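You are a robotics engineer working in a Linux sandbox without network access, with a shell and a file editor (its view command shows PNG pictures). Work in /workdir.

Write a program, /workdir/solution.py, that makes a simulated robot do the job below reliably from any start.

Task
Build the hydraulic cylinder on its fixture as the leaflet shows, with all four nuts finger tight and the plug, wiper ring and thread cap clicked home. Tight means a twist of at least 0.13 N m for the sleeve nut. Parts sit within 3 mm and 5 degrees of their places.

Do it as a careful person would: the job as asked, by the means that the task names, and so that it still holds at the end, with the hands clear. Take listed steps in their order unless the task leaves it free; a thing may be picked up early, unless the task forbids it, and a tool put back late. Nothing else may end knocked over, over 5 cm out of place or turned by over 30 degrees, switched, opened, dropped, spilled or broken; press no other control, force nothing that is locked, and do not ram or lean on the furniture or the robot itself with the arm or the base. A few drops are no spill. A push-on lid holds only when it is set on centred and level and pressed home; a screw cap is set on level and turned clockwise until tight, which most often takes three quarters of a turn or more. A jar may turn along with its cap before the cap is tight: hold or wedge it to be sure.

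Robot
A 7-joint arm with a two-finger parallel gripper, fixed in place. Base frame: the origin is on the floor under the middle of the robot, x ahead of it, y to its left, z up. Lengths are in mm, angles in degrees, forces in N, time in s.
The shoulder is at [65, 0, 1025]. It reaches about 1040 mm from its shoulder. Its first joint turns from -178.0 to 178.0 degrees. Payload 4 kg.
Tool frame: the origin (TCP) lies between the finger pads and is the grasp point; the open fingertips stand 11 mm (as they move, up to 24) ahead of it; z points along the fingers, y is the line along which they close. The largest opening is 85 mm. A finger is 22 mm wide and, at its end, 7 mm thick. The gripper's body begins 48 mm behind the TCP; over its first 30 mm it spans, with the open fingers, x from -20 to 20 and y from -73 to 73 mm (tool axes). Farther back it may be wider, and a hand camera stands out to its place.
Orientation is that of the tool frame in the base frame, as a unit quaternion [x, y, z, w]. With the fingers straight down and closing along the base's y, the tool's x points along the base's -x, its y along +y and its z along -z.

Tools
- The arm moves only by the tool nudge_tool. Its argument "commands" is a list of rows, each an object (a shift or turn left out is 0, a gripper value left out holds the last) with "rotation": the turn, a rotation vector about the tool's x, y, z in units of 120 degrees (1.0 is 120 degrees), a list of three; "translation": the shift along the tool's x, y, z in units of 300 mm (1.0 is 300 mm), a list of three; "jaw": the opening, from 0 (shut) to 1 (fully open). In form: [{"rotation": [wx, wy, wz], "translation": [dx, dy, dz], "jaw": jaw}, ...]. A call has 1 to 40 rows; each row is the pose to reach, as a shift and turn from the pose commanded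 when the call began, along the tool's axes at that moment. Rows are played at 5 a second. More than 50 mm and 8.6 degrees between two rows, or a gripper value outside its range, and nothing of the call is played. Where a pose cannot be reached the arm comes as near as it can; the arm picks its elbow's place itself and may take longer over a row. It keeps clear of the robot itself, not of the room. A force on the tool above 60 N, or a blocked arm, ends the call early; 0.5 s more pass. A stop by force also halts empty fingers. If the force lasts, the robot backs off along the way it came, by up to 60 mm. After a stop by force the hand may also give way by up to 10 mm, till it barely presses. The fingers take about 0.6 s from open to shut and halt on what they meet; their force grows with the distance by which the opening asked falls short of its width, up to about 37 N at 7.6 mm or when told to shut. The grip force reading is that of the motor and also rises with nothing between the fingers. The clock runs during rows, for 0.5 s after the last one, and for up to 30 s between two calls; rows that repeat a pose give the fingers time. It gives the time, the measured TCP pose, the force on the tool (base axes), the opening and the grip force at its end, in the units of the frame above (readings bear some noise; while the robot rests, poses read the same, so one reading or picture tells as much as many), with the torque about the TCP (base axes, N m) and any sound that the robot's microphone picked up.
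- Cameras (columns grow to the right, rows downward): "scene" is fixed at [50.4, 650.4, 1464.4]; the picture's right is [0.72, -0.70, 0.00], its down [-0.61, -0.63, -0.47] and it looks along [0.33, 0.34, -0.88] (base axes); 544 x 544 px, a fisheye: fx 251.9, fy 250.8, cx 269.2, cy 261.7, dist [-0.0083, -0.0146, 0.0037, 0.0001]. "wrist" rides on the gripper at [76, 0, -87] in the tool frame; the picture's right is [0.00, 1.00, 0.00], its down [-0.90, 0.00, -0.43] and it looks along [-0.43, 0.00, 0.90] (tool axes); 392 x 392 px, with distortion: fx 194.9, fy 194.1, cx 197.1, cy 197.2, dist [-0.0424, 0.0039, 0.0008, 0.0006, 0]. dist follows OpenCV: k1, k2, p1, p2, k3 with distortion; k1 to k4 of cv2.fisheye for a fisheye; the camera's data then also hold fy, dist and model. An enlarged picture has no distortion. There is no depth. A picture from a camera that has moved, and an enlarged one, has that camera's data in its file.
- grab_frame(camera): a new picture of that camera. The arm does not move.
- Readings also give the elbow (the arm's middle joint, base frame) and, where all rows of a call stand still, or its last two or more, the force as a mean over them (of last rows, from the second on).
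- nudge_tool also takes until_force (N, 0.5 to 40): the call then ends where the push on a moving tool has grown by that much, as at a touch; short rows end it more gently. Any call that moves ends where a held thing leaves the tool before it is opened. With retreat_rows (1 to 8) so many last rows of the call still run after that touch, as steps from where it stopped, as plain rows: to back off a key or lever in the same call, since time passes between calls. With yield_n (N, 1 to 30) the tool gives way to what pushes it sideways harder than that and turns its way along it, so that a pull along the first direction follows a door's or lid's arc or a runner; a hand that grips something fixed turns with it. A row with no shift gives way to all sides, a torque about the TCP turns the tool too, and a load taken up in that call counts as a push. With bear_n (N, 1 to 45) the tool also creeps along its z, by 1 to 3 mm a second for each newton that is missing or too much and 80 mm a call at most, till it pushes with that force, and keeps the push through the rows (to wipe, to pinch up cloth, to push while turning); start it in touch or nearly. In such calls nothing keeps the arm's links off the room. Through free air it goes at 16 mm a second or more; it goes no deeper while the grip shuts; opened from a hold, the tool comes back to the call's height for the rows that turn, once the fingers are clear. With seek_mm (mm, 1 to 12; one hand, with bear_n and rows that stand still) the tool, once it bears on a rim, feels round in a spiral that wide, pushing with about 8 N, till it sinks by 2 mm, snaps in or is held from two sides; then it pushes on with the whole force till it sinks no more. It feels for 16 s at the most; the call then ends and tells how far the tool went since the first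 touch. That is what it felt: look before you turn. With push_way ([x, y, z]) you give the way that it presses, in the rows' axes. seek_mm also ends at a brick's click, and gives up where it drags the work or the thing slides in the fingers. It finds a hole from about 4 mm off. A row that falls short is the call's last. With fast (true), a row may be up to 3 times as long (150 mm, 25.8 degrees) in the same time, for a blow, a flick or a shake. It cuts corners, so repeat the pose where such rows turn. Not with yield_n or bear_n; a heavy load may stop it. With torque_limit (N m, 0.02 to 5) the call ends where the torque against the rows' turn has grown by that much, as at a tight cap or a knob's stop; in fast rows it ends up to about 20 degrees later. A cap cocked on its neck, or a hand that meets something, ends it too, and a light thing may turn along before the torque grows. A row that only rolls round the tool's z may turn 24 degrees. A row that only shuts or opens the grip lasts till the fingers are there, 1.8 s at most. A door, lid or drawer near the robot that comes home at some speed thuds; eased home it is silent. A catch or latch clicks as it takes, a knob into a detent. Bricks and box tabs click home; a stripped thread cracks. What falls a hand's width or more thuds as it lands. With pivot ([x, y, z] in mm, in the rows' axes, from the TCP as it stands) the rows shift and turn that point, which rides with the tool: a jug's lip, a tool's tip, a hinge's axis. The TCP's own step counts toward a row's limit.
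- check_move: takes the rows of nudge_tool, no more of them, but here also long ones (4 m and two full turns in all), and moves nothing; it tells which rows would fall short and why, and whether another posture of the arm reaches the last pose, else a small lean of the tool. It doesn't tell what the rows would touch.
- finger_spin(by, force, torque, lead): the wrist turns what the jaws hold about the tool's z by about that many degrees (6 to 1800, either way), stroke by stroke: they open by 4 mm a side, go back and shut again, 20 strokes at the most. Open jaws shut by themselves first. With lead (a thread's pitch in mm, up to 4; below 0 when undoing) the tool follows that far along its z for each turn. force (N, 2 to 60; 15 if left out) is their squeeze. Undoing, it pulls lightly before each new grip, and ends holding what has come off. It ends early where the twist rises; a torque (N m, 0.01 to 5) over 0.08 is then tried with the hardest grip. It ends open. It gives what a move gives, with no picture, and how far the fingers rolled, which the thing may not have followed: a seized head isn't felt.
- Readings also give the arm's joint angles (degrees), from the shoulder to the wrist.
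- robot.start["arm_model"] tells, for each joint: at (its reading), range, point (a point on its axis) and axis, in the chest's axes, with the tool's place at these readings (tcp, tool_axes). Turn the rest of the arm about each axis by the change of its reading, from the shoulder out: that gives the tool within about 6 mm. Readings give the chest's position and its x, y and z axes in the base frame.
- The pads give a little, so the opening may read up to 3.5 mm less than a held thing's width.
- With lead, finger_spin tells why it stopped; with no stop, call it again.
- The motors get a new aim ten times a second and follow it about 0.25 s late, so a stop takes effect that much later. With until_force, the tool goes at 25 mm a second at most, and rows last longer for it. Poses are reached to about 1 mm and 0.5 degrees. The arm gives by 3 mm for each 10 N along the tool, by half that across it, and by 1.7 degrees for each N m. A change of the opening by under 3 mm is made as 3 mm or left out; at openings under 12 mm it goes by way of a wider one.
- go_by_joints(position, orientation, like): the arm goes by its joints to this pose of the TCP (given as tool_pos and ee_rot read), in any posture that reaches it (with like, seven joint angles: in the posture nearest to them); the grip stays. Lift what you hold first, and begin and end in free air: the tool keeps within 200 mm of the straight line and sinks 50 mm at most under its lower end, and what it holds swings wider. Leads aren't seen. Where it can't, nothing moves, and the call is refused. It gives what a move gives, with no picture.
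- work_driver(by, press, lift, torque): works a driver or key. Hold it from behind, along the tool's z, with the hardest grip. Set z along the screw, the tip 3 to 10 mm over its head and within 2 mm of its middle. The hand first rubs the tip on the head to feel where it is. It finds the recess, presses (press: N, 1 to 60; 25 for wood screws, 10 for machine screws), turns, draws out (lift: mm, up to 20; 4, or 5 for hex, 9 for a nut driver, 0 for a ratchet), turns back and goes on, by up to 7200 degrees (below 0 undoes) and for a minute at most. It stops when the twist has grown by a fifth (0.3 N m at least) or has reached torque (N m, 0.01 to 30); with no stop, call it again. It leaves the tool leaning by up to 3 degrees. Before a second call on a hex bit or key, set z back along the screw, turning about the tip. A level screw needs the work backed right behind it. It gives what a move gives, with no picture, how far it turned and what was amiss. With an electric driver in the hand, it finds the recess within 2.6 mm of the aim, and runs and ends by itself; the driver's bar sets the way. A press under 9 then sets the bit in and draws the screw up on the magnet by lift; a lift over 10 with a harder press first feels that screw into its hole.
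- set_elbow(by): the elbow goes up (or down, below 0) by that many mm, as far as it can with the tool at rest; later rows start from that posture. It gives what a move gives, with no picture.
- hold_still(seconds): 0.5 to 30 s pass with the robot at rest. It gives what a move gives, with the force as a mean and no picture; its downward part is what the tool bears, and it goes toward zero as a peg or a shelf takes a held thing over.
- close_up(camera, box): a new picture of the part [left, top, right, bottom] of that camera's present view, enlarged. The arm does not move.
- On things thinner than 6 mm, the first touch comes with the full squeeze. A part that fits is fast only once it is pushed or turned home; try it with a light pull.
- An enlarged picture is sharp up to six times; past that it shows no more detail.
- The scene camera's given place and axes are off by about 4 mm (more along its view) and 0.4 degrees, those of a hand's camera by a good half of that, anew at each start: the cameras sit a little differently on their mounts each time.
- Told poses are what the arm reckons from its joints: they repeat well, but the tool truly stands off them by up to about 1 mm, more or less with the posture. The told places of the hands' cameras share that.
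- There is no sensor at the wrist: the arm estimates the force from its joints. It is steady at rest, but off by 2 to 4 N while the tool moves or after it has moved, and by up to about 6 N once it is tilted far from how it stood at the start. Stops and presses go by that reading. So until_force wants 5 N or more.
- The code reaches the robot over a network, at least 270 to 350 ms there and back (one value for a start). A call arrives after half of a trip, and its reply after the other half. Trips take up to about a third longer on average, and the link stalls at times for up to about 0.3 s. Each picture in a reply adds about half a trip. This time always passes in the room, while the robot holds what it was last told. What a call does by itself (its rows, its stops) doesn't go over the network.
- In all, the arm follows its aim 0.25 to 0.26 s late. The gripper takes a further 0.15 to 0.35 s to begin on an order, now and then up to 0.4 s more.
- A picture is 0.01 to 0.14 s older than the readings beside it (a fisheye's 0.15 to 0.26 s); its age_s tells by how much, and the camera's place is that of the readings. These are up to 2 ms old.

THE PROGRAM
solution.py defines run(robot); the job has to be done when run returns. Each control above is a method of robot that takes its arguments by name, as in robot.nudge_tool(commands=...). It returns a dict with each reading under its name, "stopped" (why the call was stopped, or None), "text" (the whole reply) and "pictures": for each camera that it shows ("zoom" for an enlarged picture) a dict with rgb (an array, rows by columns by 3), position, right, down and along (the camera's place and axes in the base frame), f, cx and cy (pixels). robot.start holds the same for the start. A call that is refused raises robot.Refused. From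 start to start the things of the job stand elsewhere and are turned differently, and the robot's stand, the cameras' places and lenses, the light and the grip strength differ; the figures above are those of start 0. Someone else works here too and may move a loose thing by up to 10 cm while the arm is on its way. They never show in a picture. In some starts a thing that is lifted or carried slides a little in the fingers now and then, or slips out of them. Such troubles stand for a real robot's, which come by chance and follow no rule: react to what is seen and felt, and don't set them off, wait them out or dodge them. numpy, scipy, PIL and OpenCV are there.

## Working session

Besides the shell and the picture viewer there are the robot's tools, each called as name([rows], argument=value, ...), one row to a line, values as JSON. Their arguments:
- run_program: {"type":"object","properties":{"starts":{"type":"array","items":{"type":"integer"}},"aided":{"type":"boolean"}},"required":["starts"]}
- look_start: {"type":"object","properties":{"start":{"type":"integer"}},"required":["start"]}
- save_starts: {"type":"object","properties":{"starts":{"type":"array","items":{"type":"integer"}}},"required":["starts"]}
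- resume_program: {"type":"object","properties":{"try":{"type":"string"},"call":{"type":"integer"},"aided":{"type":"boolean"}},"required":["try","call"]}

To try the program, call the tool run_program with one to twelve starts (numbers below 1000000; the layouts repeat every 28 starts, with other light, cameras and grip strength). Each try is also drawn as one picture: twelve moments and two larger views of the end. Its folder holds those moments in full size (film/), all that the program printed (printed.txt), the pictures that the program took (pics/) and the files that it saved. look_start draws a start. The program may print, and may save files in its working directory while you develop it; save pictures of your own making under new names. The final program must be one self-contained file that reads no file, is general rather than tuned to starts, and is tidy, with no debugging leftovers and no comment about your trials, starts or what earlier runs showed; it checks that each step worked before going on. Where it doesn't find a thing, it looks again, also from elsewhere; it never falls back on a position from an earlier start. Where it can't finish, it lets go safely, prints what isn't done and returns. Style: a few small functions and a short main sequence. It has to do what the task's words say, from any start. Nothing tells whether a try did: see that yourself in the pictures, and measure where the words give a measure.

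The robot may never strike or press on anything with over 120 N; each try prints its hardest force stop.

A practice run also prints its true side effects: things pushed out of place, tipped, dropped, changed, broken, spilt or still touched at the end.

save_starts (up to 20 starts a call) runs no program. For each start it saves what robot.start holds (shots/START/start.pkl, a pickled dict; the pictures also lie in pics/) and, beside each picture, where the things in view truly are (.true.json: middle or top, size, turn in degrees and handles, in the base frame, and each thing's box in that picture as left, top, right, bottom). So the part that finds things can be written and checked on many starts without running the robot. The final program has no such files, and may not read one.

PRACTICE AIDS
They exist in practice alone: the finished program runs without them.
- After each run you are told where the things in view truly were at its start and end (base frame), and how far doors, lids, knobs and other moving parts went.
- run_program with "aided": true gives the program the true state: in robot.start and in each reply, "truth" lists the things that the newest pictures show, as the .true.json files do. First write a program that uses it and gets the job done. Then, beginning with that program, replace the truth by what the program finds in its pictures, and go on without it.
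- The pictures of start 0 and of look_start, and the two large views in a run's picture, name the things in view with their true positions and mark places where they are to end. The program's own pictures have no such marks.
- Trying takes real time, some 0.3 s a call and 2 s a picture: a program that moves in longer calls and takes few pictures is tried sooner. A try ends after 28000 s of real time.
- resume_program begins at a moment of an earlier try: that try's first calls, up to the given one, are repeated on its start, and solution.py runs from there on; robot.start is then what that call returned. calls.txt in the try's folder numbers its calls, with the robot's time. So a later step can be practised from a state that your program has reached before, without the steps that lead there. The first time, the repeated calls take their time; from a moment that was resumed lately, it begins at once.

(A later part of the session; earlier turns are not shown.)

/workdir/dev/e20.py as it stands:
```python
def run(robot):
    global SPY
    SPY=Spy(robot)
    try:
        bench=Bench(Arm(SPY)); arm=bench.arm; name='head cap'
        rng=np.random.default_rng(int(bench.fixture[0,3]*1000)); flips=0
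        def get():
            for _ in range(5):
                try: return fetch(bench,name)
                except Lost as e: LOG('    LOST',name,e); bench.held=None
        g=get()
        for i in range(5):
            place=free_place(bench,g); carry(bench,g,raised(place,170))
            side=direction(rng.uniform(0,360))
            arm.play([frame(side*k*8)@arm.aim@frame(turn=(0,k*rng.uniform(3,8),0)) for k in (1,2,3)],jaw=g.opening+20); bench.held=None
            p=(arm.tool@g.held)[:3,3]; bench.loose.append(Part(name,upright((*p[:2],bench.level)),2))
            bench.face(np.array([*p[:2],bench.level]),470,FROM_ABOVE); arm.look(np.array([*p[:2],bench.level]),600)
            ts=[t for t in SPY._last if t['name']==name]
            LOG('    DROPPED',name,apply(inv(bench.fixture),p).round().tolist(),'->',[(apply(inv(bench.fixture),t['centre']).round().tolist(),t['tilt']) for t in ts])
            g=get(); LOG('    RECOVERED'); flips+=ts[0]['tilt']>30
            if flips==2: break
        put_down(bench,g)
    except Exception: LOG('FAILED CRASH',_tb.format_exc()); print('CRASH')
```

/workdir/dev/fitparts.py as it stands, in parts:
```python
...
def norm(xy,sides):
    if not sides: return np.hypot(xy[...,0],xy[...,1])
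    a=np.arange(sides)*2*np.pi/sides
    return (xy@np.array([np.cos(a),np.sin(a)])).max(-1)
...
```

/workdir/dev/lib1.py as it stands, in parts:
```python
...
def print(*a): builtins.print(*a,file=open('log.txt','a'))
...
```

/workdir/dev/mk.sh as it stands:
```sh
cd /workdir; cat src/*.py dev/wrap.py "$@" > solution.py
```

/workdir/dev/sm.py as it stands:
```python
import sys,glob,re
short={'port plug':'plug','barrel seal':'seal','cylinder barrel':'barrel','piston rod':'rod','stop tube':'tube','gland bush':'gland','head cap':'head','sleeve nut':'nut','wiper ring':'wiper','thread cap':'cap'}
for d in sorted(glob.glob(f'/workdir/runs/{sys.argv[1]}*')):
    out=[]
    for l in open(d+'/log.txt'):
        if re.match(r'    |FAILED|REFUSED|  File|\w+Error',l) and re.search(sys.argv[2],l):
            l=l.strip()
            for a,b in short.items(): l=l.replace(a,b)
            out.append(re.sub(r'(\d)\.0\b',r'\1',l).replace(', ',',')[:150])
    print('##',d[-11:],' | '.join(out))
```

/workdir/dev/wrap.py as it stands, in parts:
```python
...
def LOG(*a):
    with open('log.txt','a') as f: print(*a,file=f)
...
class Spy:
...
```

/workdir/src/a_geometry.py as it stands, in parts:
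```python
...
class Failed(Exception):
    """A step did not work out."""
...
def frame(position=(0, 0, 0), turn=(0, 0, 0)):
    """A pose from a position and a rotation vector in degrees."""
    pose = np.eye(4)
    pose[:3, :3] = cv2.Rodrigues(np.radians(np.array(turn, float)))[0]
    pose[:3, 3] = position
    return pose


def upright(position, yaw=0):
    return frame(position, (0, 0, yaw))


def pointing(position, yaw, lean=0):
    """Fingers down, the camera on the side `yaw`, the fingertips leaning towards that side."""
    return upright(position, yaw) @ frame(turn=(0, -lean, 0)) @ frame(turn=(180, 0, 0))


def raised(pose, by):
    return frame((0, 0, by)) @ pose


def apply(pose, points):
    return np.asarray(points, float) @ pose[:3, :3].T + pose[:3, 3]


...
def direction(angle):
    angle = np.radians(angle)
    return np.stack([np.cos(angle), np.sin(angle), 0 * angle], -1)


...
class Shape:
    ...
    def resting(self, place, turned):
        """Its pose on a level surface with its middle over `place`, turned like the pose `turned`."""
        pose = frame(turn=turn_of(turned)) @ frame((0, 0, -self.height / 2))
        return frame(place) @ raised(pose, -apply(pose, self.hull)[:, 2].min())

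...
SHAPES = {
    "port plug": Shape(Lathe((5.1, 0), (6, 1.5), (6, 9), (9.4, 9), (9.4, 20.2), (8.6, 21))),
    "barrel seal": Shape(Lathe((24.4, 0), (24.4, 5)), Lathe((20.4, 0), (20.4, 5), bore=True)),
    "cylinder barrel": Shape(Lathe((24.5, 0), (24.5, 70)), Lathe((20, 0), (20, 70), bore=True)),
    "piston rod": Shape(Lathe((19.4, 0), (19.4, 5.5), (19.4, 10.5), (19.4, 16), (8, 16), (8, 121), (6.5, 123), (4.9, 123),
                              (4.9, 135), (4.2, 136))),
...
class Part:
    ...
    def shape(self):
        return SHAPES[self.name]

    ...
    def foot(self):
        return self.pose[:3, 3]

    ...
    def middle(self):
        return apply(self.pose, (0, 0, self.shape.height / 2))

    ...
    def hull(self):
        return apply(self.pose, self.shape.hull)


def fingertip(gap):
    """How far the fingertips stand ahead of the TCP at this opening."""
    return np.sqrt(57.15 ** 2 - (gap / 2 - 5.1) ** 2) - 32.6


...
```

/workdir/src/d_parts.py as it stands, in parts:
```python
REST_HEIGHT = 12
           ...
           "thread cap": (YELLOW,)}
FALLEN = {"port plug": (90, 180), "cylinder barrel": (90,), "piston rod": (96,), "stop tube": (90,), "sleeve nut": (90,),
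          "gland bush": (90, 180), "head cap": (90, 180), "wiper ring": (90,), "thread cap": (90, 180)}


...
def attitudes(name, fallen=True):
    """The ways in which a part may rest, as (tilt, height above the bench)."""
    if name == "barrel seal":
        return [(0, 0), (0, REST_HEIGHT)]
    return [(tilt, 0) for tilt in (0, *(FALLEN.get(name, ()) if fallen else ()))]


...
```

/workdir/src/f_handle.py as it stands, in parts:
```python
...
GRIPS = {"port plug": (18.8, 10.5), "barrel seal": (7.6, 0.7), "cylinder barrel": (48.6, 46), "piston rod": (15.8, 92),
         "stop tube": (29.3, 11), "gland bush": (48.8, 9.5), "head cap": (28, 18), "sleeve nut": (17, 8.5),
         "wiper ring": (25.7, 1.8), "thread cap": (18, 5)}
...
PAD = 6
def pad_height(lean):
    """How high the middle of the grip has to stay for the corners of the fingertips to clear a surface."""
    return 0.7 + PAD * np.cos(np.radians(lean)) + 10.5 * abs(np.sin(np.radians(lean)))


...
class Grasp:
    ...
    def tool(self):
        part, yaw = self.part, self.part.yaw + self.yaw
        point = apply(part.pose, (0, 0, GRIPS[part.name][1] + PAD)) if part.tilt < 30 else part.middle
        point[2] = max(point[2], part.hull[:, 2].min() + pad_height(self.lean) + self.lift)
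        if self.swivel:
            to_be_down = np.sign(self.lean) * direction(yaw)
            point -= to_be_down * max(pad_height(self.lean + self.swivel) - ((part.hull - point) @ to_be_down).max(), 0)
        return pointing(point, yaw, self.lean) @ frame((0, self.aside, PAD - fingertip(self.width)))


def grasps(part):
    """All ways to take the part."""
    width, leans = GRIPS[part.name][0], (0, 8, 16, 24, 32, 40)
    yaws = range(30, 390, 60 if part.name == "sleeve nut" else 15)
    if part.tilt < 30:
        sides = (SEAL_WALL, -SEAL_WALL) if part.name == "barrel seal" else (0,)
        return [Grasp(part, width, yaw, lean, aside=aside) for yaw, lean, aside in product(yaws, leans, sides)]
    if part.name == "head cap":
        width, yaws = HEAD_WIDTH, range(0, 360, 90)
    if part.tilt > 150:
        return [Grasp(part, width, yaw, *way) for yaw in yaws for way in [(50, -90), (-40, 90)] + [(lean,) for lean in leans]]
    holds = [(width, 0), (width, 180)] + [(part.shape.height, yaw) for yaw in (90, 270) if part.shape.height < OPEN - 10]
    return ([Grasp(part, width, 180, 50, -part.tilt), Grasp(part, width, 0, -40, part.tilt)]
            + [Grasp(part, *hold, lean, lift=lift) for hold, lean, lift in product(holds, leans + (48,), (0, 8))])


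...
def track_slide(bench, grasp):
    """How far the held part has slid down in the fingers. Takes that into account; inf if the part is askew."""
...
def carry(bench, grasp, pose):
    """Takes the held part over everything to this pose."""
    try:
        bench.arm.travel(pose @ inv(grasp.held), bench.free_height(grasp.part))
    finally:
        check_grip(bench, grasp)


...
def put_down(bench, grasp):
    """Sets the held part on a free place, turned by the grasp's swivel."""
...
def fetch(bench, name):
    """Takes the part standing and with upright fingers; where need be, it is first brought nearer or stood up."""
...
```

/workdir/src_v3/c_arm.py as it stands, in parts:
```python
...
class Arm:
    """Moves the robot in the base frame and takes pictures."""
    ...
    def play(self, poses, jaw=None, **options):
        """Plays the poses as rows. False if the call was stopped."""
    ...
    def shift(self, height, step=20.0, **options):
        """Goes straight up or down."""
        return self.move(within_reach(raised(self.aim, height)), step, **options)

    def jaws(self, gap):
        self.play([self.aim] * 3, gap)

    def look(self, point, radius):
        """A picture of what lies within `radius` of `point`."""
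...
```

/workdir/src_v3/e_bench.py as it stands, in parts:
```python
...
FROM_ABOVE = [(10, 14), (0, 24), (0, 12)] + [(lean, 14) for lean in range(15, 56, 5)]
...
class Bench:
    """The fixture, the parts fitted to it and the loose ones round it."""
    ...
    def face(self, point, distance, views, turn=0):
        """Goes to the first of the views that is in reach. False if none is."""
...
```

```bash
cd /workdir && grep -h REFUSED runs/033*/log.txt | cut -c1-260; sed -i 's/frame(turn=(0,k\*rng.uniform(3,8),0)) for k in (1,2,3)\]/frame(turn=(0,k*8,0)) for k in (1,2,3,4)]/' dev/e20.py && sh dev/mk.sh dev/aid.py dev/e20.py; grep -n -A22 'plan head cap 180' runs/033_start78/log.txt | cut -c1-250 | sed -E 's/ j\[.*\]//; s/z\[[^]]*\] //' | head -30
```

```text
REFUSED nudge_tool  {'commands': 3, 'd': [6.5, -23.1, -0.0], 'jaw': 61.0} row 2 steps farther than a row can; nothing moved
REFUSED nudge_tool  {'commands': 3, 'd': [21.8, -10.1, 0.0], 'jaw': 61.0} row 2 steps farther than a row can; nothing moved
REFUSED nudge_tool  {'commands': 3, 'd': [-6.2, 23.2, 0.0], 'jaw': 61.0} row 3 steps farther than a row can; nothing moved
176:    plan head cap 180 turn 88 lean 50 -90 w 80 0 r 639 11.1
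177-140 304.7 nudge_ travel<take<fetch<get {'commands': 16, 'd': [150.0, 70.5, 191.7], 'jaw': 85.0} p[685.9, 135.4, 812.5] yaw106.2 F[2.2, -1.9, -0.6] T[0.25, 0.03, 0.2] g85.2/0.1  
178-141 close_up look<look_at<take<fetch<get {'camera': 'wrist', 'box': [128, 116, 272, 260]}
179-    sight head cap [-0.2, 0.5, 0.0] 0.97
180-142 309.8 nudge_ take<fetch<get {'commands': 11, 'until_force': 12, 'd': [0.4, 0.0, 86.0], 'jaw': -1.0} p[667.1, 199.1, 757.2] yaw106.2 F[1.7, -3.1, -0.8] T[0.41, -0.07, 0.21] g85.2/0.2  
181-143 312.2 nudge_ jaws<take<fetch<get {'commands': 3, 'd': [0.0, 0.0, -0.0], 'jaw': 0.0} p[667.4, 198.6, 757.7] yaw106.2 F[1.9, -2.7, -0.7] T[0.41, -0.04, 0.15] g80.0/44.8  ['mean force: [1.67, -2.72
182-144 close_up look<look_at<take<fetch<get {'camera': 'wrist', 'box': [81, 119, 323, 361]}
183-145 314.8 nudge_ take<fetch<get {'commands': 6, 'd': [46.0, -0.1, -38.5], 'jaw': -1.0} p[667.0, 199.5, 816.4] yaw106.3 F[1.0, -1.9, -2.6] T[0.23, -0.19, 0.12] g80.0/45.1  
184-146 317.2 set_el travel<carry<put_down<fetch<get {'by': 300} p[667.2, 199.1, 817.1] yaw106.2 F[1.5, -2.6, -3.1] T[0.41, -0.1, 0.16] g80.0/44.5  ['out of reach, approached as far as the arm can: row
185-147 324.4 nudge_ travel<carry<put_down<fetch<get {'commands': 32, 'd': [21.2, -73.9, 44.1], 'jaw': -1.0} p[583.1, 224.5, 805.0] yaw-36.7 F[0.3, -2.9, -2.3] T[0.36, -0.23, -0.11] g80.0/44.6  
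186-148 328.5 nudge_ move<shift<put_down<fetch<get {'commands': 19, 'until_force': 6, 'd': [18.0, -0.0, 21.5], 'jaw': -1.0} p[582.9, 223.7, 785.9] yaw-36.5 F[0.0, -3.5, -1.5] T[0.41, -0.3, -0.17] g80.0/44.7 j[12, 73, 10, 41, -35, 98, -
187-    put [-0.0, -0.1, 0.7] 90
188-149 330.3 nudge_ jaws<let_go<put_down<fetch<get {'commands': 3, 'd': [-0.0, 0.0, 0.0], 'jaw': 85.0} p[583.0, 223.8, 786.0] yaw-36.5 F[0.1, -3.6, 1.0] T[0.42, -0.31, -0.21] g85.2/0.0  ['mean force: [0
189-150 332.5 nudge_ let_go<put_down<fetch<get {'commands': 6, 'd': [-2.1, 2.5, -58.3], 'jaw': -1.0} p[610.8, 200.3, 831.8] yaw-36.5 F[0.1, -2.6, -0.2] T[0.33, -0.16, -0.15] g85.2/0.0  
190-151 336.2 nudge_ travel<face<inspect<find<fetch {'commands': 14, 'd': [-164.8, 42.1, -95.3], 'jaw': 85.0} p[532.2, 205.4, 1010.8] yaw23.5 F[0.6, 0.2, -1.4] T[-0.05, -0.09, 0.08] g85.2/0.0  
191-152 close_up look<inspect<find<fetch<get {'camera': 'wrist', 'box': [121, 72, 275, 226]}
192-153 close_up look<look_at<measure<find<fetch<get {'camera': 'wrist', 'box': [154, 103, 244, 193]}
193-154 342.9 nudge_ travel<face<measure<find<fetch {'commands': 4, 'd': [119.0, 1.7, 32.3], 'jaw': 85.0} p[645.7, 252.8, 999.2] yaw23.5 F[0.3, -0.1, -0.1] T[0.04, -0.22, 0.1] g85.2/0.0  
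194-155 close_up look<look_at<measure<find<fetch<get {'camera': 'wrist', 'box': [156, 154, 240, 238]}
195-    measured head cap [(0, 0.07), (90, 0.86), (180, 0.08)] true (90, [-0.0, -0.7, -0.5]) at [212.0, -90.0, 40.0]
196-    plan head cap 90 turn -60 lean 50 -90 w 80 0 r 568 11.4
197-156 350.8 nudge_ travel<take<fetch<get {'commands': 13, 'd': [-115.8, -78.6, 144.0], 'jaw': 85.0} p[508.2, 278.5, 855.5] yaw-36.7 F[0.4, -0.5, -0.5] T[-0.09, -0.33, 0.13] g85.2/0.1  
198-157 close_up look<look_at<take<fetch<get {'camera': 'wrist', 'box': [134, 115, 264, 245]}
```

run_program(starts=[77,79,80,81], aided=true)

```text
start 77: the program ran to its end; ended at 293 s after 138 calls; force stops 0; side effects: cy head was dropped, not set down; picture: runs/034_start77/film.png
truly, at the start (base frame, mm): cylinder barrel middle [389.0, 493.0, 775.0], turned 68.0 degrees; piston rod middle [644.0, 434.0, 808.0], turned 88.0 degrees; stop tube middle [359.0, 314.0, 751.0], turned -148.0 degrees; gland bush middle [436.0, 737.0, 749.0], turned 32.0 degrees; head cap middle [418.0, 151.0, 754.0], turned -20.0 degrees; sleeve nut middle [325.0, 387.0, 750.0], turned 126.0 degrees; sleeve nut middle [667.0, 50.0, 750.0], turned -2.0 degrees; sleeve nut middle [611.0, 371.0, 750.0], turned 23.0 degrees; wiper ring middle [369.0, 2.0, 745.0], turned -166.0 degrees; port plug middle [580.0, 261.0, 750.0], turned 28.0 degrees; thread cap middle [601.0, 220.0, 749.0], turned 94.0 degrees
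truly, at the end (base frame, mm): cylinder barrel middle [389.0, 493.0, 775.0], turned 68.0 degrees; piston rod middle [644.0, 434.0, 808.0], turned 88.0 degrees; stop tube middle [359.0, 314.0, 751.0], turned -148.0 degrees; gland bush middle [436.0, 737.0, 749.0], turned 32.0 degrees; head cap middle [510.0, 80.0, 754.0], turned -35.0 degrees; sleeve nut middle [667.0, 50.0, 750.0], turned -2.0 degrees; wiper ring middle [369.0, 2.0, 745.0], turned -166.0 degrees; port plug middle [580.0, 261.0, 750.0], turned 28.0 degrees; thread cap middle [601.0, 220.0, 749.0], turned 94.0 degrees; cylinder leaflet middle [798.0, 331.0, 873.0], turned -85.0 degrees

start 79: the program ran to its end; ended at 275 s after 129 calls; force stops 0; side effects: cy head was dropped, not set down; picture: runs/034_start79/film.png
truly, at the start (base frame, mm): barrel seal middle [168.0, 477.0, 754.0], turned -21.0 degrees; cylinder barrel middle [428.0, 637.0, 775.0], turned 39.0 degrees; piston rod middle [232.0, 750.0, 808.0], turned 132.0 degrees; stop tube middle [111.0, 797.0, 751.0], turned 166.0 degrees; gland bush middle [293.0, 672.0, 749.0], turned 51.0 degrees; head cap middle [511.0, 332.0, 754.0], turned 49.0 degrees; sleeve nut middle [365.0, 603.0, 750.0], turned 101.0 degrees; sleeve nut middle [444.0, 266.0, 750.0], turned 133.0 degrees; sleeve nut middle [284.0, 414.0, 750.0], turned -106.0 degrees; wiper ring middle [387.0, 316.0, 745.0], turned -172.0 degrees; port plug middle [303.0, 467.0, 750.0], turned -161.0 degrees; seal rest middle [168.0, 477.0, 746.0], turned -21.0 degrees
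truly, at the end (base frame, mm): barrel seal middle [168.0, 477.0, 754.0], turned -21.0 degrees; cylinder barrel middle [428.0, 637.0, 775.0], turned 39.0 degrees; piston rod middle [232.0, 750.0, 808.0], turned 132.0 degrees; stop tube middle [111.0, 797.0, 751.0], turned 166.0 degrees; gland bush middle [293.0, 672.0, 749.0], turned 51.0 degrees; head cap middle [503.0, 361.0, 754.0], turned 84.0 degrees; sleeve nut middle [444.0, 266.0, 750.0], turned 133.0 degrees; sleeve nut middle [284.0, 414.0, 750.0], turned -106.0 degrees; sleeve nut middle [573.0, 472.0, 750.0], turned 139.0 degrees; wiper ring middle [387.0, 316.0, 745.0], turned -172.0 degrees; port plug middle [303.0, 467.0, 750.0], turned -161.0 degrees; thread cap middle [590.0, 298.0, 749.0], turned 158.0 degrees; seal rest middle [168.0, 477.0, 746.0], turned -21.0 degrees

start 80: the program ran to its end; ended at 257 s after 97 calls; force stops 0; side effects: cy head is still touched; picture: runs/034_start80/film.png
truly, at the start (base frame, mm): barrel seal middle [427.0, 464.0, 754.0], turned -109.0 degrees; cylinder barrel middle [542.0, 467.0, 775.0], turned -132.0 degrees; piston rod middle [533.0, 576.0, 808.0], turned 146.0 degrees; stop tube middle [331.0, 302.0, 751.0], turned -2.0 degrees; gland bush middle [712.0, 423.0, 749.0], turned 108.0 degrees; head cap middle [373.0, 213.0, 754.0], turned -164.0 degrees; sleeve nut middle [713.0, 21.0, 750.0], turned 80.0 degrees; sleeve nut middle [400.0, 2.0, 750.0], turned -45.0 degrees; sleeve nut middle [498.0, 131.0, 750.0], turned 114.0 degrees; sleeve nut middle [615.0, 236.0, 750.0], turned -68.0 degrees; wiper ring middle [481.0, 68.0, 745.0], turned -31.0 degrees; port plug middle [544.0, -13.0, 750.0], turned -72.0 degrees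; thread cap middle [456.0, -15.0, 749.0], turned -8.0 degrees
truly, at the end (base frame, mm): barrel seal middle [427.0, 464.0, 754.0], turned -109.0 degrees; cylinder barrel middle [542.0, 467.0, 775.0], turned -132.0 degrees; piston rod middle [533.0, 576.0, 808.0], turned 146.0 degrees; stop tube middle [331.0, 302.0, 751.0], turned -2.0 degrees; gland bush middle [712.0, 423.0, 749.0], turned 108.0 degrees; head cap middle [631.0, 99.0, 814.0], turned -80.0 degrees; sleeve nut middle [713.0, 21.0, 750.0], turned 80.0 degrees; sleeve nut middle [400.0, 2.0, 750.0], turned -45.0 degrees; sleeve nut middle [498.0, 131.0, 750.0], turned 114.0 degrees; sleeve nut middle [615.0, 236.0, 750.0], turned -68.0 degrees; wiper ring middle [481.0, 68.0, 745.0], turned -31.0 degrees; port plug middle [544.0, -13.0, 750.0], turned -72.0 degrees; cylinder leaflet middle [867.0, 209.0, 873.0], turned -92.0 degrees; seal rest middle [427.0, 464.0, 746.0], turned -109.0 degrees
CRASH

start 81: the program ran to its end; ended at 277 s after 124 calls; force stops 0; side effects: cy head was dropped, not set down; picture: runs/034_start81/film.png
truly, at the start (base frame, mm): barrel seal middle [428.0, 488.0, 754.0], turned -100.0 degrees; cylinder barrel middle [332.0, 720.0, 775.0], turned 8.0 degrees; piston rod middle [513.0, 555.0, 808.0], turned -131.0 degrees; stop tube middle [590.0, 384.0, 751.0], turned -7.0 degrees; gland bush middle [613.0, 547.0, 749.0], turned -161.0 degrees; head cap middle [547.0, 173.0, 754.0], turned -169.0 degrees; sleeve nut middle [680.0, 158.0, 750.0], turned -15.0 degrees; sleeve nut middle [416.0, 30.0, 750.0], turned -66.0 degrees; sleeve nut middle [363.0, 344.0, 750.0], turned 145.0 degrees; sleeve nut middle [435.0, 148.0, 750.0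], turned 12.0 degrees; wiper ring middle [367.0, -15.0, 745.0], turned -40.0 degrees; port plug middle [638.0, 281.0, 750.0], turned 55.0 degrees; thread cap middle [307.0, 315.0, 749.0], turned -154.0 degrees
truly, at the end (base frame, mm): barrel seal middle [428.0, 488.0, 754.0], turned -100.0 degrees; cylinder barrel middle [332.0, 720.0, 775.0], turned 8.0 degrees; piston rod middle [513.0, 555.0, 808.0], turned -131.0 degrees; stop tube middle [590.0, 384.0, 751.0], turned -7.0 degrees; gland bush middle [613.0, 547.0, 749.0], turned -161.0 degrees; head cap middle [550.0, 90.0, 754.0], turned 146.0 degrees; sleeve nut middle [680.0, 158.0, 750.0], turned -15.0 degrees; sleeve nut middle [416.0, 30.0, 750.0], turned -66.0 degrees; sleeve nut middle [363.0, 344.0, 750.0], turned 145.0 degrees; sleeve nut middle [435.0, 148.0, 750.0], turned 12.0 degrees; port plug middle [638.0, 281.0, 750.0], turned 55.0 degrees; thread cap middle [307.0, 315.0, 749.0], turned -154.0 degrees; cylinder leaflet middle [788.0, 428.0, 873.0], turned -93.0 degrees; seal rest middle [428.0, 488.0, 746.0], turned -100.0 degrees
```

```bash
cd /workdir && python3 dev/sm.py 034 'FAIL|LOST|SHORT|true .(90|180)|plan head cap (90|180)|put|Error' | cut -c1-2600
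```

```text
## 034_start77 put [-0,0.2,-0.1] 0
## 034_start79 put [0.5,0,-0] 0
## 034_start80 plan head 180 turn 61 lean 50 -90 w 80 0 r 570 11.4 | put [-0.2,0.2,0.2] 90 | measured head [(0,0.07),(90,0.83),(180,0.08)] true (90,[0.1,-0.4,-0.5]) at [210,91,40] | plan head 90 turn 60 lean 50 -90 w 80 0 r 549 11.4 | put [0.6,-0.3,-0] 0 | FAILED CRASH Traceback (most recent call last): | IndexError: list index out of range
## 034_start81 put [0.3,0.5,-0.1] 0
```

```bash
cd /workdir && tail -32 runs/034_start80/log.txt | cut -c1-230 | sed -E 's/ j\[.*\]//; s/z\[[^]]*\] //'; grep -h DROPPED runs/034*/log.txt | cut -c1-120
```

```text
77 204.8 nudge_ take<fetch<get {'commands': 14, 'until_force': 12, 'd': [0.5, -0.1, 112.0], 'jaw': -1.0} p[598.5, 95.6, 784.2] yaw70.2 F[-0.5, -1.1, 2.7] T[-0.22, -0.27, -0.07] g85.2/0.0 j[-41, 64, -41, 100, -31, 27, 
78 207.1 nudge_ jaws<take<fetch<get {'commands': 3, 'd': [-0.0, 0.0, 0.0], 'jaw': 0.0} p[598.4, 95.6, 784.3] yaw70.2 F[-0.3, -0.8, 3.2] T[-0.2, -0.19, -0.09] g80.0/36.9  ['mean force
79 close_up look<look_at<take<fetch<get {'camera': 'wrist', 'box': [76, 118, 326, 368]}
80 209.9 nudge_ take<fetch<get {'commands': 6, 'd': [45.9, 0.0, -38.6], 'jaw': -1.0} p[598.7, 95.9, 844.1] yaw70.2 F[-0.1, 0.2, -1.7] T[0.0, -0.22, -0.16] g80.0/36.8  
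81 212.3 set_el travel<carry<put_down<fetch<get {'by': 300} p[598.7, 95.7, 843.9] yaw70.2 F[-1.0, -0.4, -0.9] T[-0.08, -0.2, -0.18] g80.0/37.0  ['out of reach, approached as far as th
82 220.1 nudge_ travel<carry<put_down<fetch<get {'commands': 33, 'd': [-43.9, 30.3, 49.5], 'jaw': -1.0} p[631.2, 94.3, 779.1] yaw-79.8 F[-2.1, -1.0, -1.3] T[0.15, -0.39, -0.31] g80.0/36.7 j[5, 65, 31, 69, -64, 85, -38
83 224.5 nudge_ move<shift<put_down<fetch<get {'commands': 19, 'until_force': 6, 'd': [18.0, 0.0, 21.4], 'jaw': -1.0} p[631.0, 94.0, 758.5] yaw-79.9 F[-1.7, -0.8, -1.9] T[0.26, -0.3, -0.19] g80.0/36.5 j[4, 67, 31, 68,
    put [0.6, -0.3, -0.0] 0
84 226.2 nudge_ jaws<let_go<put_down<fetch<get {'commands': 3, 'd': [-0.0, 0.0, -0.0], 'jaw': 85.0} p[630.6, 94.2, 758.4] yaw-80.0 F[-1.5, -0.8, 0.4] T[0.25, -0.37, -0.07] g85.2/0.0  ['m
85 228.2 nudge_ let_go<put_down<fetch<get {'commands': 6, 'd': [-0.0, 0.0, -60.0], 'jaw': -1.0} p[637.5, 56.3, 804.7] yaw-80.0 F[-1.2, -0.4, 1.1] T[0.06, -0.18, -0.14] g85.2/0.0  
86 229.9 set_el travel<face<inspect<find<fetch<get {'by': 300} p[637.6, 56.2, 804.3] yaw-80.0 F[-1.3, -1.7, 1.1] T[0.22, -0.2, -0.19] g85.2/0.0  ['out of reach, approached as far as the
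87 234.6 nudge_ travel<face<inspect<find<fetch {'commands': 19, 'd': [-149.5, 51.8, -109.7], 'jaw': 85.0} p[578.4, 90.1, 984.6] yaw9.7 F[-0.1, -0.1, 0.8] T[0.09, -0.13, -0.01] g85.2/0.0  
88 close_up look<inspect<find<fetch<get {'camera': 'wrist', 'box': [120, 71, 276, 227]}
89 close_up look<look_at<measure<find<fetch<get {'camera': 'wrist', 'box': [153, 102, 245, 194]}
90 240.9 nudge_ travel<face<measure<find<fetch {'commands': 4, 'd': [119.1, 1.9, 32.4], 'jaw': 85.0} p[699.2, 109.3, 973.3] yaw9.6 F[0.2, 0.4, -0.1] T[-0.06, -0.01, 0.05] g85.2/0.0  
91 close_up look<look_at<measure<find<fetch<get {'camera': 'wrist', 'box': [155, 155, 239, 239]}
    measured head cap [(0, 0.71), (90, 0.16), (180, 0.32)] true (0, [0.4, -0.2, -0.6]) at [211.0, 122.0, 14.0]
    plan head cap 0 turn 0 lean 0 0 w 28 0 r 580 12.0
92 247.3 nudge_ travel<take<fetch<get {'commands': 5, 'd': [-69.7, -0.4, 137.1], 'jaw': 41.0} p[631.2, 99.0, 836.4] yaw9.6 F[-0.9, 0.1, 1.2] T[0.13, -0.19, 0.13] g41.5/0.0  
93 close_up look<look_at<take<fetch<get {'camera': 'wrist', 'box': [124, 115, 278, 269]}
    sight head cap [-0.3, 0.3, -0.0] 0.71
94 251.4 nudge_ take<fetch<get {'commands': 8, 'until_force': 12, 'd': [-0.2, 0.0, 55.0], 'jaw': -1.0} p[630.8, 98.5, 781.1] yaw9.6 F[-1.0, 0.7, 0.8] T[-0.19, -0.09, 0.17] g41.5/0.1  
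95 253.5 nudge_ jaws<take<fetch<get {'commands': 3, 'd': [0.0, 0.0, 0.0], 'jaw': 0.0} p[630.9, 98.5, 781.1] yaw9.6 F[-0.7, 0.3, 0.7] T[-0.15, -0.15, 0.14] g27.9/37.0  ['mean force: [-0.87
96 close_up look<look_at<take<fetch<get {'camera': 'wrist', 'box': [94, 117, 306, 329]}
97 256.4 nudge_ take<fetch<get {'commands': 6, 'd': [-0.0, 0.0, -60.0], 'jaw': -1.0} p[630.9, 98.0, 841.2] yaw9.6 F[-0.5, -0.9, -1.6] T[0.14, -0.18, 0.07] g27.9/37.0  
    RECOVERED
FAILED CRASH Traceback (most recent call last):
  File "solution.py", line 1415, in run
    g=get(); LOG('    RECOVERED'); flips+=ts[0]['tilt']>30
                                          ~~^^^
IndexError: list index out of range

    DROPPED head cap [295.0, 28.0, 176.0] -> [([320.0, 18.0, 15.0], 0)]
    DROPPED head cap [299.0, 39.0, 177.0] -> [([313.0, 20.0, 15.0], 0)]
    DROPPED head cap [301.0, 2.0, 176.0] -> [([311.0, -2.0, 15.0], 0)]
    DROPPED head cap [337.0, 52.0, 177.0] -> [([335.0, 29.0, 15.0], 0)]
    DROPPED head cap [300.0, 3.0, 177.0] -> [([317.0, 14.0, 15.0], 0)]
    DROPPED head cap [237.0, 1.0, 178.0] -> [([220.0, 1.0, 15.0], 0)]
    DROPPED head cap [233.0, 47.0, 177.0] -> [([181.0, 34.0, 15.0], 0)]
    DROPPED head cap [199.0, 52.0, 177.0] -> [([231.0, 11.0, 15.0], 0)]
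    DROPPED head cap [237.0, 2.0, 177.0] -> [([220.0, 5.0, 15.0], 0)]
    DROPPED head cap [182.0, 33.0, 177.0] -> [([192.0, 16.0, 15.0], 0)]
    DROPPED head cap [220.0, 170.0, 176.0] -> []
    DROPPED head cap [265.0, 103.0, 177.0] -> [([305.0, 120.0, 15.0], 0)]
    DROPPED head cap [252.0, 82.0, 176.0] -> [([262.0, 87.0, 15.0], 0)]
    DROPPED head cap [298.0, 108.0, 177.0] -> [([277.0, 97.0, 15.0], 0)]
    DROPPED head cap [234.0, 106.0, 177.0] -> [([263.0, 101.0, 15.0], 0)]
    DROPPED head cap [259.0, 143.0, 177.0] -> [([264.0, 130.0, 15.0], 0)]
```

```bash
cd /workdir && cat > dev/e21.py <<'EOF'
def run(robot):
    global SPY
    SPY=Spy(robot)
    try:
        bench=Bench(Arm(SPY)); arm=bench.arm
        rng=np.random.default_rng(int(bench.fixture[0,3]*1000))
        def get(name):
            for _ in range(5):
                try: return fetch(bench,name)
                except Lost as e: LOG('    LOST',name,e); bench.held=None
            raise Failed('five times lost')
        for name in NAMES:
            try:
                g=get(name)
                place=g.part.shape.resting((*g.part.middle[:2],bench.level),g.part.pose)
                if name=='barrel seal': place=g.part.shape.resting(bench.props[0].middle+(0,0,6)+direction(bench.props[0].yaw)*rng.uniform(*OFF)*rng.choice([-1,1]),g.part.pose)
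                carry(bench,g,raised(place,rng.uniform(15,45)))
                arm.play([arm.aim]+[raised(arm.aim,k*12) for k in (1,2,3,4)],jaw=min(g.opening+6,85)); bench.held=None
                p=place[:3,3]; bench.loose.append(Part(name,upright((*p[:2],bench.level)),2))
                bench.face(np.array([*p[:2],bench.level]),470,FROM_ABOVE); arm.look(np.array([*p[:2],bench.level]),600)
                ts=[t for t in SPY._last if t['name']==name and norm(t['centre']-p)<200]
                LOG('    DROPPED',name,[((t['centre']-p).round().tolist(),t['tilt']) for t in ts])
                g=get(name); track_slide(bench,g); put_down(bench,g); LOG('    RECOVERED',name)
            except Failed as e:
                LOG('FAILED',name,e); bench.held=None; arm.jaws(85); arm.shift(30)
    except Exception: LOG('FAILED CRASH',_tb.format_exc()); print('CRASH')
EOF
echo "NAMES=['barrel seal']*4+['cylinder barrel','gland bush']; OFF=(0,12)" > dev/cfg.py; sh dev/mk.sh dev/aid.py dev/cfg.py dev/e21.py
```

```text
(no output)
```

run_program(starts=[82,83,84,85], aided=true)

```text
start 82: the program ran to its end; ended at 506 s after 254 calls; force stops 0; side effects: none; picture: runs/035_start82/film.png
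truly, at the start (base frame, mm): barrel seal middle [136.0, 590.0, 754.0], turned -23.0 degrees; cylinder barrel middle [284.0, 746.0, 775.0], turned -167.0 degrees; piston rod middle [150.0, 777.0, 808.0], turned 108.0 degrees; stop tube middle [101.0, 449.0, 751.0], turned 169.0 degrees; gland bush middle [21.0, 678.0, 749.0], turned 24.0 degrees; head cap middle [481.0, 281.0, 754.0], turned -165.0 degrees; sleeve nut middle [290.0, 317.0, 750.0], turned -93.0 degrees; sleeve nut middle [391.0, 362.0, 750.0], turned 164.0 degrees; sleeve nut middle [302.0, 374.0, 750.0], turned -60.0 degrees; sleeve nut middle [272.0, 253.0, 750.0], turned -59.0 degrees; wiper ring middle [459.0, 502.0, 745.0], turned -40.0 degrees; port plug middle [602.0, 353.0, 750.0], turned 84.0 degrees; thread cap middle [615.0, 233.0, 749.0], turned 97.0 degrees
truly, at the end (base frame, mm): cylinder barrel middle [509.0, 409.0, 775.0], turned 163.0 degrees; stop tube middle [101.0, 449.0, 751.0], turned 169.0 degrees; gland bush middle [212.0, 411.0, 749.0], turned 35.0 degrees; head cap middle [481.0, 281.0, 754.0], turned -165.0 degrees; sleeve nut middle [290.0, 317.0, 750.0], turned -93.0 degrees; sleeve nut middle [391.0, 362.0, 750.0], turned 164.0 degrees; sleeve nut middle [302.0, 374.0, 750.0], turned -60.0 degrees; sleeve nut middle [272.0, 253.0, 750.0], turned -59.0 degrees; seal rest middle [137.0, 589.0, 746.0], turned -22.0 degrees; cylinder leaflet middle [586.0, 649.0, 873.0], turned -43.0 degrees

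start 83: the program ran to its end; ended at 520 s after 250 calls; force stops 0; side effects: none; picture: runs/035_start83/film.png
truly, at the start (base frame, mm): barrel seal middle [588.0, 441.0, 754.0], turned -58.0 degrees; cylinder barrel middle [724.0, 367.0, 775.0], turned -126.0 degrees; piston rod middle [527.0, 547.0, 808.0], turned 73.0 degrees; stop tube middle [639.0, 371.0, 751.0], turned 120.0 degrees; gland bush middle [624.0, 530.0, 749.0], turned -174.0 degrees; head cap middle [644.0, -45.0, 754.0], turned -7.0 degrees; sleeve nut middle [498.0, 169.0, 750.0], turned 115.0 degrees; sleeve nut middle [727.0, -153.0, 750.0], turned -18.0 degrees; sleeve nut middle [585.0, 43.0, 750.0], turned 120.0 degrees; sleeve nut middle [718.0, 166.0, 750.0], turned 175.0 degrees; port plug middle [561.0, 1.0, 750.0], turned 33.0 degrees; thread cap middle [494.0, 52.0, 749.0], turned 111.0 degrees
truly, at the end (base frame, mm): barrel seal middle [520.0, 360.0, 742.0], turned -37.0 degrees; cylinder barrel middle [490.0, 240.0, 775.0], turned -129.0 degrees; piston rod middle [527.0, 547.0, 808.0], turned 73.0 degrees; stop tube middle [639.0, 371.0, 751.0], turned 120.0 degrees; gland bush middle [490.0, 121.0, 749.0], turned 98.0 degrees; head cap middle [644.0, -45.0, 754.0], turned -7.0 degrees; sleeve nut middle [498.0, 169.0, 750.0], turned 115.0 degrees; sleeve nut middle [727.0, -153.0, 750.0], turned -18.0 degrees; sleeve nut middle [585.0, 43.0, 750.0], turned 120.0 degrees; thread cap middle [494.0, 52.0, 749.0], turned 111.0 degrees; seal rest middle [588.0, 441.0, 746.0], turned -58.0 degrees; cylinder leaflet middle [947.0, 141.0, 873.0], turned -88.0 degrees

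start 84: the program ran to its end; ended at 661 s after 326 calls; force stops 0; side effects: none; picture: runs/035_start84/film.png
truly, at the start (base frame, mm): barrel seal middle [330.0, 515.0, 754.0], turned -65.0 degrees; cylinder barrel middle [332.0, 683.0, 775.0], turned 36.0 degrees; piston rod middle [197.0, 617.0, 808.0], turned 124.0 degrees; stop tube middle [255.0, 545.0, 751.0], turned 169.0 degrees; gland bush middle [372.0, 759.0, 749.0], turned 56.0 degrees; head cap middle [598.0, 245.0, 754.0], turned -108.0 degrees; sleeve nut middle [448.0, 356.0, 750.0], turned 174.0 degrees; sleeve nut middle [507.0, 283.0, 750.0], turned 103.0 degrees; sleeve nut middle [346.0, 320.0, 750.0], turned 151.0 degrees; wiper ring middle [415.0, 508.0, 745.0], turned -113.0 degrees; thread cap middle [461.0, 203.0, 749.0], turned 43.0 degrees
truly, at the end (base frame, mm): barrel seal middle [410.0, 268.0, 742.0], turned -89.0 degrees; cylinder barrel middle [326.0, 397.0, 775.0], turned 20.0 degrees; piston rod middle [197.0, 617.0, 808.0], turned 124.0 degrees; stop tube middle [255.0, 545.0, 751.0], turned 169.0 degrees; gland bush middle [304.0, 588.0, 749.0], turned 49.0 degrees; head cap middle [598.0, 245.0, 754.0], turned -108.0 degrees; sleeve nut middle [507.0, 283.0, 750.0], turned 103.0 degrees; sleeve nut middle [346.0, 320.0, 750.0], turned 151.0 degrees; wiper ring middle [415.0, 508.0, 745.0], turned -113.0 degrees; seal rest middle [331.0, 515.0, 746.0], turned -65.0 degrees; cylinder leaflet middle [706.0, 630.0, 873.0], turned -34.0 degrees

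start 85: the program ran to its end; ended at 470 s after 234 calls; force stops 0; side effects: none; picture: runs/035_start85/film.png
truly, at the start (base frame, mm): barrel seal middle [302.0, 386.0, 754.0], turned -64.0 degrees; cylinder barrel middle [298.0, 620.0, 775.0], turned 49.0 degrees; piston rod middle [180.0, 656.0, 808.0], turned 162.0 degrees; stop tube middle [411.0, 261.0, 751.0], turned -26.0 degrees; gland bush middle [485.0, 591.0, 749.0], turned 24.0 degrees; head cap middle [618.0, 527.0, 754.0], turned 13.0 degrees; sleeve nut middle [700.0, 251.0, 750.0], turned -61.0 degrees; sleeve nut middle [808.0, 266.0, 750.0], turned -80.0 degrees; sleeve nut middle [422.0, 520.0, 750.0], turned -94.0 degrees; sleeve nut middle [582.0, 187.0, 750.0], turned -148.0 degrees; wiper ring middle [755.0, 376.0, 745.0], turned -150.0 degrees; port plug middle [608.0, 328.0, 750.0], turned -85.0 degrees; thread cap middle [609.0, 237.0, 749.0], turned 151.0 degrees; seal rest middle [302.0, 386.0, 746.0], turned -64.0 degrees
truly, at the end (base frame, mm): barrel seal middle [326.0, 524.0, 742.0], turned -75.0 degrees; cylinder barrel middle [517.0, 248.0, 775.0], turned 1.0 degrees; piston rod middle [180.0, 656.0, 808.0], turned 162.0 degrees; stop tube middle [411.0, 261.0, 751.0], turned -26.0 degrees; gland bush middle [410.0, 354.0, 749.0], turned 116.0 degrees; head cap middle [618.0, 527.0, 754.0], turned 13.0 degrees; sleeve nut middle [700.0, 251.0, 750.0], turned -61.0 degrees; sleeve nut middle [808.0, 266.0, 750.0], turned -80.0 degrees; sleeve nut middle [422.0, 520.0, 750.0], turned -94.0 degrees; wiper ring middle [755.0, 376.0, 745.0], turned -150.0 degrees; port plug middle [608.0, 328.0, 750.0], turned -85.0 degrees; thread cap middle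 [609.0, 237.0, 749.0], turned 151.0 degrees; seal rest middle [302.0, 387.0, 746.0], turned -64.0 degrees; cylinder leaflet middle [775.0, 616.0, 873.0], turned -45.0 degrees
```

```bash
cd /workdir && python3 dev/sm.py 035 'FAIL|LOST|SHORT|DROPPED|HELD|RECOV|Error' | cut -c1-2600
```

```text
## 035_start82 DROPPED seal [([-9,0,3],28)] | LOST seal the fingers did not close on the seal | LOST seal the fingers did not close on the seal | HELD seal [0.9,-1.6,-10.1] tilt 24 0 slid -2 0.43 | RECOVERED seal | DROPPED seal [([4,-2,3],0)] | HELD seal [0.8,-0.2,-0.9] tilt 0 0 slid 0.3 0.8 | RECOVERED seal | DROPPED seal [([2,-0,3],0)] | HELD seal [0.4,0.6,-0.6] tilt 0 0 slid -0.2 0.7 | RECOVERED seal | DROPPED seal [([2,-1,3],0)] | HELD seal [0.2,0.3,-0.3] tilt 0 0 slid 0.1 0.72 | RECOVERED seal | DROPPED barrel [([0,1,36],0)] | HELD barrel [-0.4,0.5,-0.7] tilt 0 0 slid 1.1 0.71 | RECOVERED barrel | DROPPED gland [([-0,-0,10],0)] | HELD gland [0.3,0.1,-0.4] tilt 0 0 slid 1.2 0.72 | RECOVERED gland
## 035_start83 DROPPED seal [([-3,1,2],0)] | HELD seal [1,-0.4,-0.7] tilt 1 0 slid -0.1 0.72 | RECOVERED seal | DROPPED seal [([1,-1,2],0)] | HELD seal [0.2,-0.5,-0.4] tilt 1 0 slid -0.3 0.77 | RECOVERED seal | DROPPED seal [([-1,1,2],0)] | HELD seal [0.5,-0.9,0.1] tilt 1 0 slid 0.6 0.7 | RECOVERED seal | DROPPED seal [([1,-0,2],0)] | HELD seal [0.3,-0.1,-0.5] tilt 0 0 slid 0.4 0.65 | RECOVERED seal | DROPPED barrel [([4,4,35],0)] | HELD barrel [0.1,-1.2,-0.4] tilt 0 0 slid 0.5 0.79 | RECOVERED barrel | DROPPED gland [([-6,1,9],0)] | HELD gland [1.4,-0.8,-0] tilt 0 0 slid 0.4 0.7 | RECOVERED gland
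## 035_start84 DROPPED seal [([4,-2,3],0)] | HELD seal [-0.1,-0.3,-1.5] tilt 0 0 slid 0.2 0.67 | RECOVERED seal | DROPPED seal [([4,-6,2],27)] | LOST seal the seal is not where it was | LOST seal the seal is not where it was | LOST seal the seal is not where it was | LOST seal the seal is not where it was | LOST seal the seal is not where it was | FAILED seal five times lost | LOST seal the seal is not where it was | LOST seal the fingers did not close on the seal | DROPPED seal [([1,2,3],0)] | HELD seal [0.4,0.1,-2.4] tilt 0 0 slid -0.5 0.67 | RECOVERED seal | DROPPED seal [([4,-3,3],0)] | HELD seal [0.2,-0.4,-2.6] tilt 2 0 slid -0.4 0.71 | RECOVERED seal | DROPPED barrel [([1,-0,36],0)] | HELD barrel [-0,0.1,-1.7] tilt 0 0 slid 0.3 0.72 | RECOVERED barrel | DROPPED gland [([1,0,10],0)] | HELD gland [0.2,-0.2,-1.5] tilt 0 0 slid 0.9 0.72 | RECOVERED gland
## 035_start85 DROPPED seal [([2,-1,3],0)] | HELD seal [0.8,0.4,-0.4] tilt 1 0 slid 0.7 0.76 | RECOVERED seal | DROPPED seal [([2,-1,3],0)] | HELD seal [-0.3,-0.1,-0.6] tilt 1 0 slid 0.1 0.77 | RECOVERED seal | DROPPED seal [([3,-2,3],0)] | HELD seal [-0.3,-0.2,-0.1] tilt 0 0 slid 0.2 0.73 | RECOVERED seal | DROPPED seal [([3,-1,3],0)] | HELD seal [0.9,0.2,-1.3] tilt 0 0 slid -0.7 0.68 | RECOVERED seal | DROPPED barrel [([1,-0,36],0)] | HELD barrel [0.7,0.5,-1.3] tilt 0 0 slid 0.4 0.66 | RECOVERED barrel | DROPPED gland [([1,0,10],0)] | HELD gland [-0.1,0.1,-0.6] tilt 0 0 slid 0.5 0.71 | RECOVERED gland
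```

```bash
cd /workdir && export OMP_NUM_THREADS=1 OPENBLAS_NUM_THREADS=1 && cat > dev/sub.py <<'EOF'
def sub(f,a,b):
    f='/workdir/src/'+f; s=open(f).read(); assert s.count(a)==1,(f,a,s.count(a)); open(f,'w').write(s.replace(a,b))
EOF
python3 - <<'EOF'
exec(open('dev/sub.py').read())
sub('d_parts.py','''FALLEN = {"port plug": (90, 180), "cylinder barrel": (90,), "piston rod": (96,), "stop tube": (90,), "sleeve nut": (90,),
          "gland bush": (90, 180), "head cap": (90, 180), "wiper ring": (90,), "thread cap": (90, 180)}
''','''# The tilts at which a part may come to rest after a fall. The seal may lean on its rest.
FALLEN = {"port plug": (90, 180), "barrel seal": (16, 22, 28), "cylinder barrel": (90,), "piston rod": (96,),
          "stop tube": (90,), "gland bush": (90, 180), "head cap": (90, 180), "sleeve nut": (90,), "wiper ring": (90,),
          "thread cap": (90, 180)}
''')
sub('d_parts.py','''    if name == "barrel seal":
        return [(0, 0), (0, REST_HEIGHT)]
    return [(tilt, 0) for tilt in (0, *(FALLEN.get(name, ()) if fallen else ()))]
''','''    standing = [(0, 0), (0, REST_HEIGHT)] if name == "barrel seal" else [(0, 0)]
    return standing + [(tilt, 0) for tilt in FALLEN[name] if fallen]
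''')
sub('f_handle.py','''        part, yaw = self.part, self.part.yaw + self.yaw
        point = apply(part.pose, (0, 0, GRIPS[part.name][1] + PAD)) if part.tilt < 30 else part.middle
        point[2] = max(point[2], part.hull[:, 2].min() + pad_height(self.lean) + self.lift)
''','''        part, to_tcp = self.part, frame((0, self.aside, PAD - fingertip(self.width)))
        if part.tilt < 30:
            height = max(GRIPS[part.name][1] + PAD, pad_height(self.lean))
            return part.pose @ pointing((0, 0, height), self.yaw, self.lean) @ to_tcp
        point, yaw = part.middle, part.yaw + self.yaw
        point[2] = max(point[2], part.hull[:, 2].min() + pad_height(self.lean) + self.lift)
''')
sub('f_handle.py','''        return pointing(point, yaw, self.lean) @ frame((0, self.aside, PAD - fingertip(self.width)))
''','''        return pointing(point, yaw, self.lean) @ to_tcp
''')
sub('f_handle.py','''        return [Grasp(part, width, yaw, lean, aside=aside) for yaw, lean, aside in product(yaws, leans, sides)]
''','''        ways = [Grasp(part, width, yaw, lean, aside=aside) for yaw, lean, aside in product(yaws, leans, sides)]
        return [grasp for grasp in ways if apply(grasp.tool(), (0, 0, fingertip(width)))[2] > part.foot[2]]
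''')
EOF
echo "NAMES=['barrel seal']*5; OFF=(11,22)" > dev/cfg.py; sh dev/mk.sh dev/aid.py dev/cfg.py dev/e21.py; python3 - <<'EOF'
exec(open('/workdir/dev/ld.py').read())
for n in GRIPS:
    print(n,len(grasps(Part(n,upright((500,300,740),20)))),end='; ')
p=Part('barrel seal',SHAPES['barrel seal'].resting((500,300,740),frame(turn=(0,28,0)))); print(len(grasps(p)),p.middle)
EOF
```

```text
port plug 144; barrel seal 288; cylinder barrel 144; piston rod 144; stop tube 144; gland bush 144; head cap 144; sleeve nut 36; wiper ring 144; thread cap 144; 180 [500.         300.         753.67130459]
```

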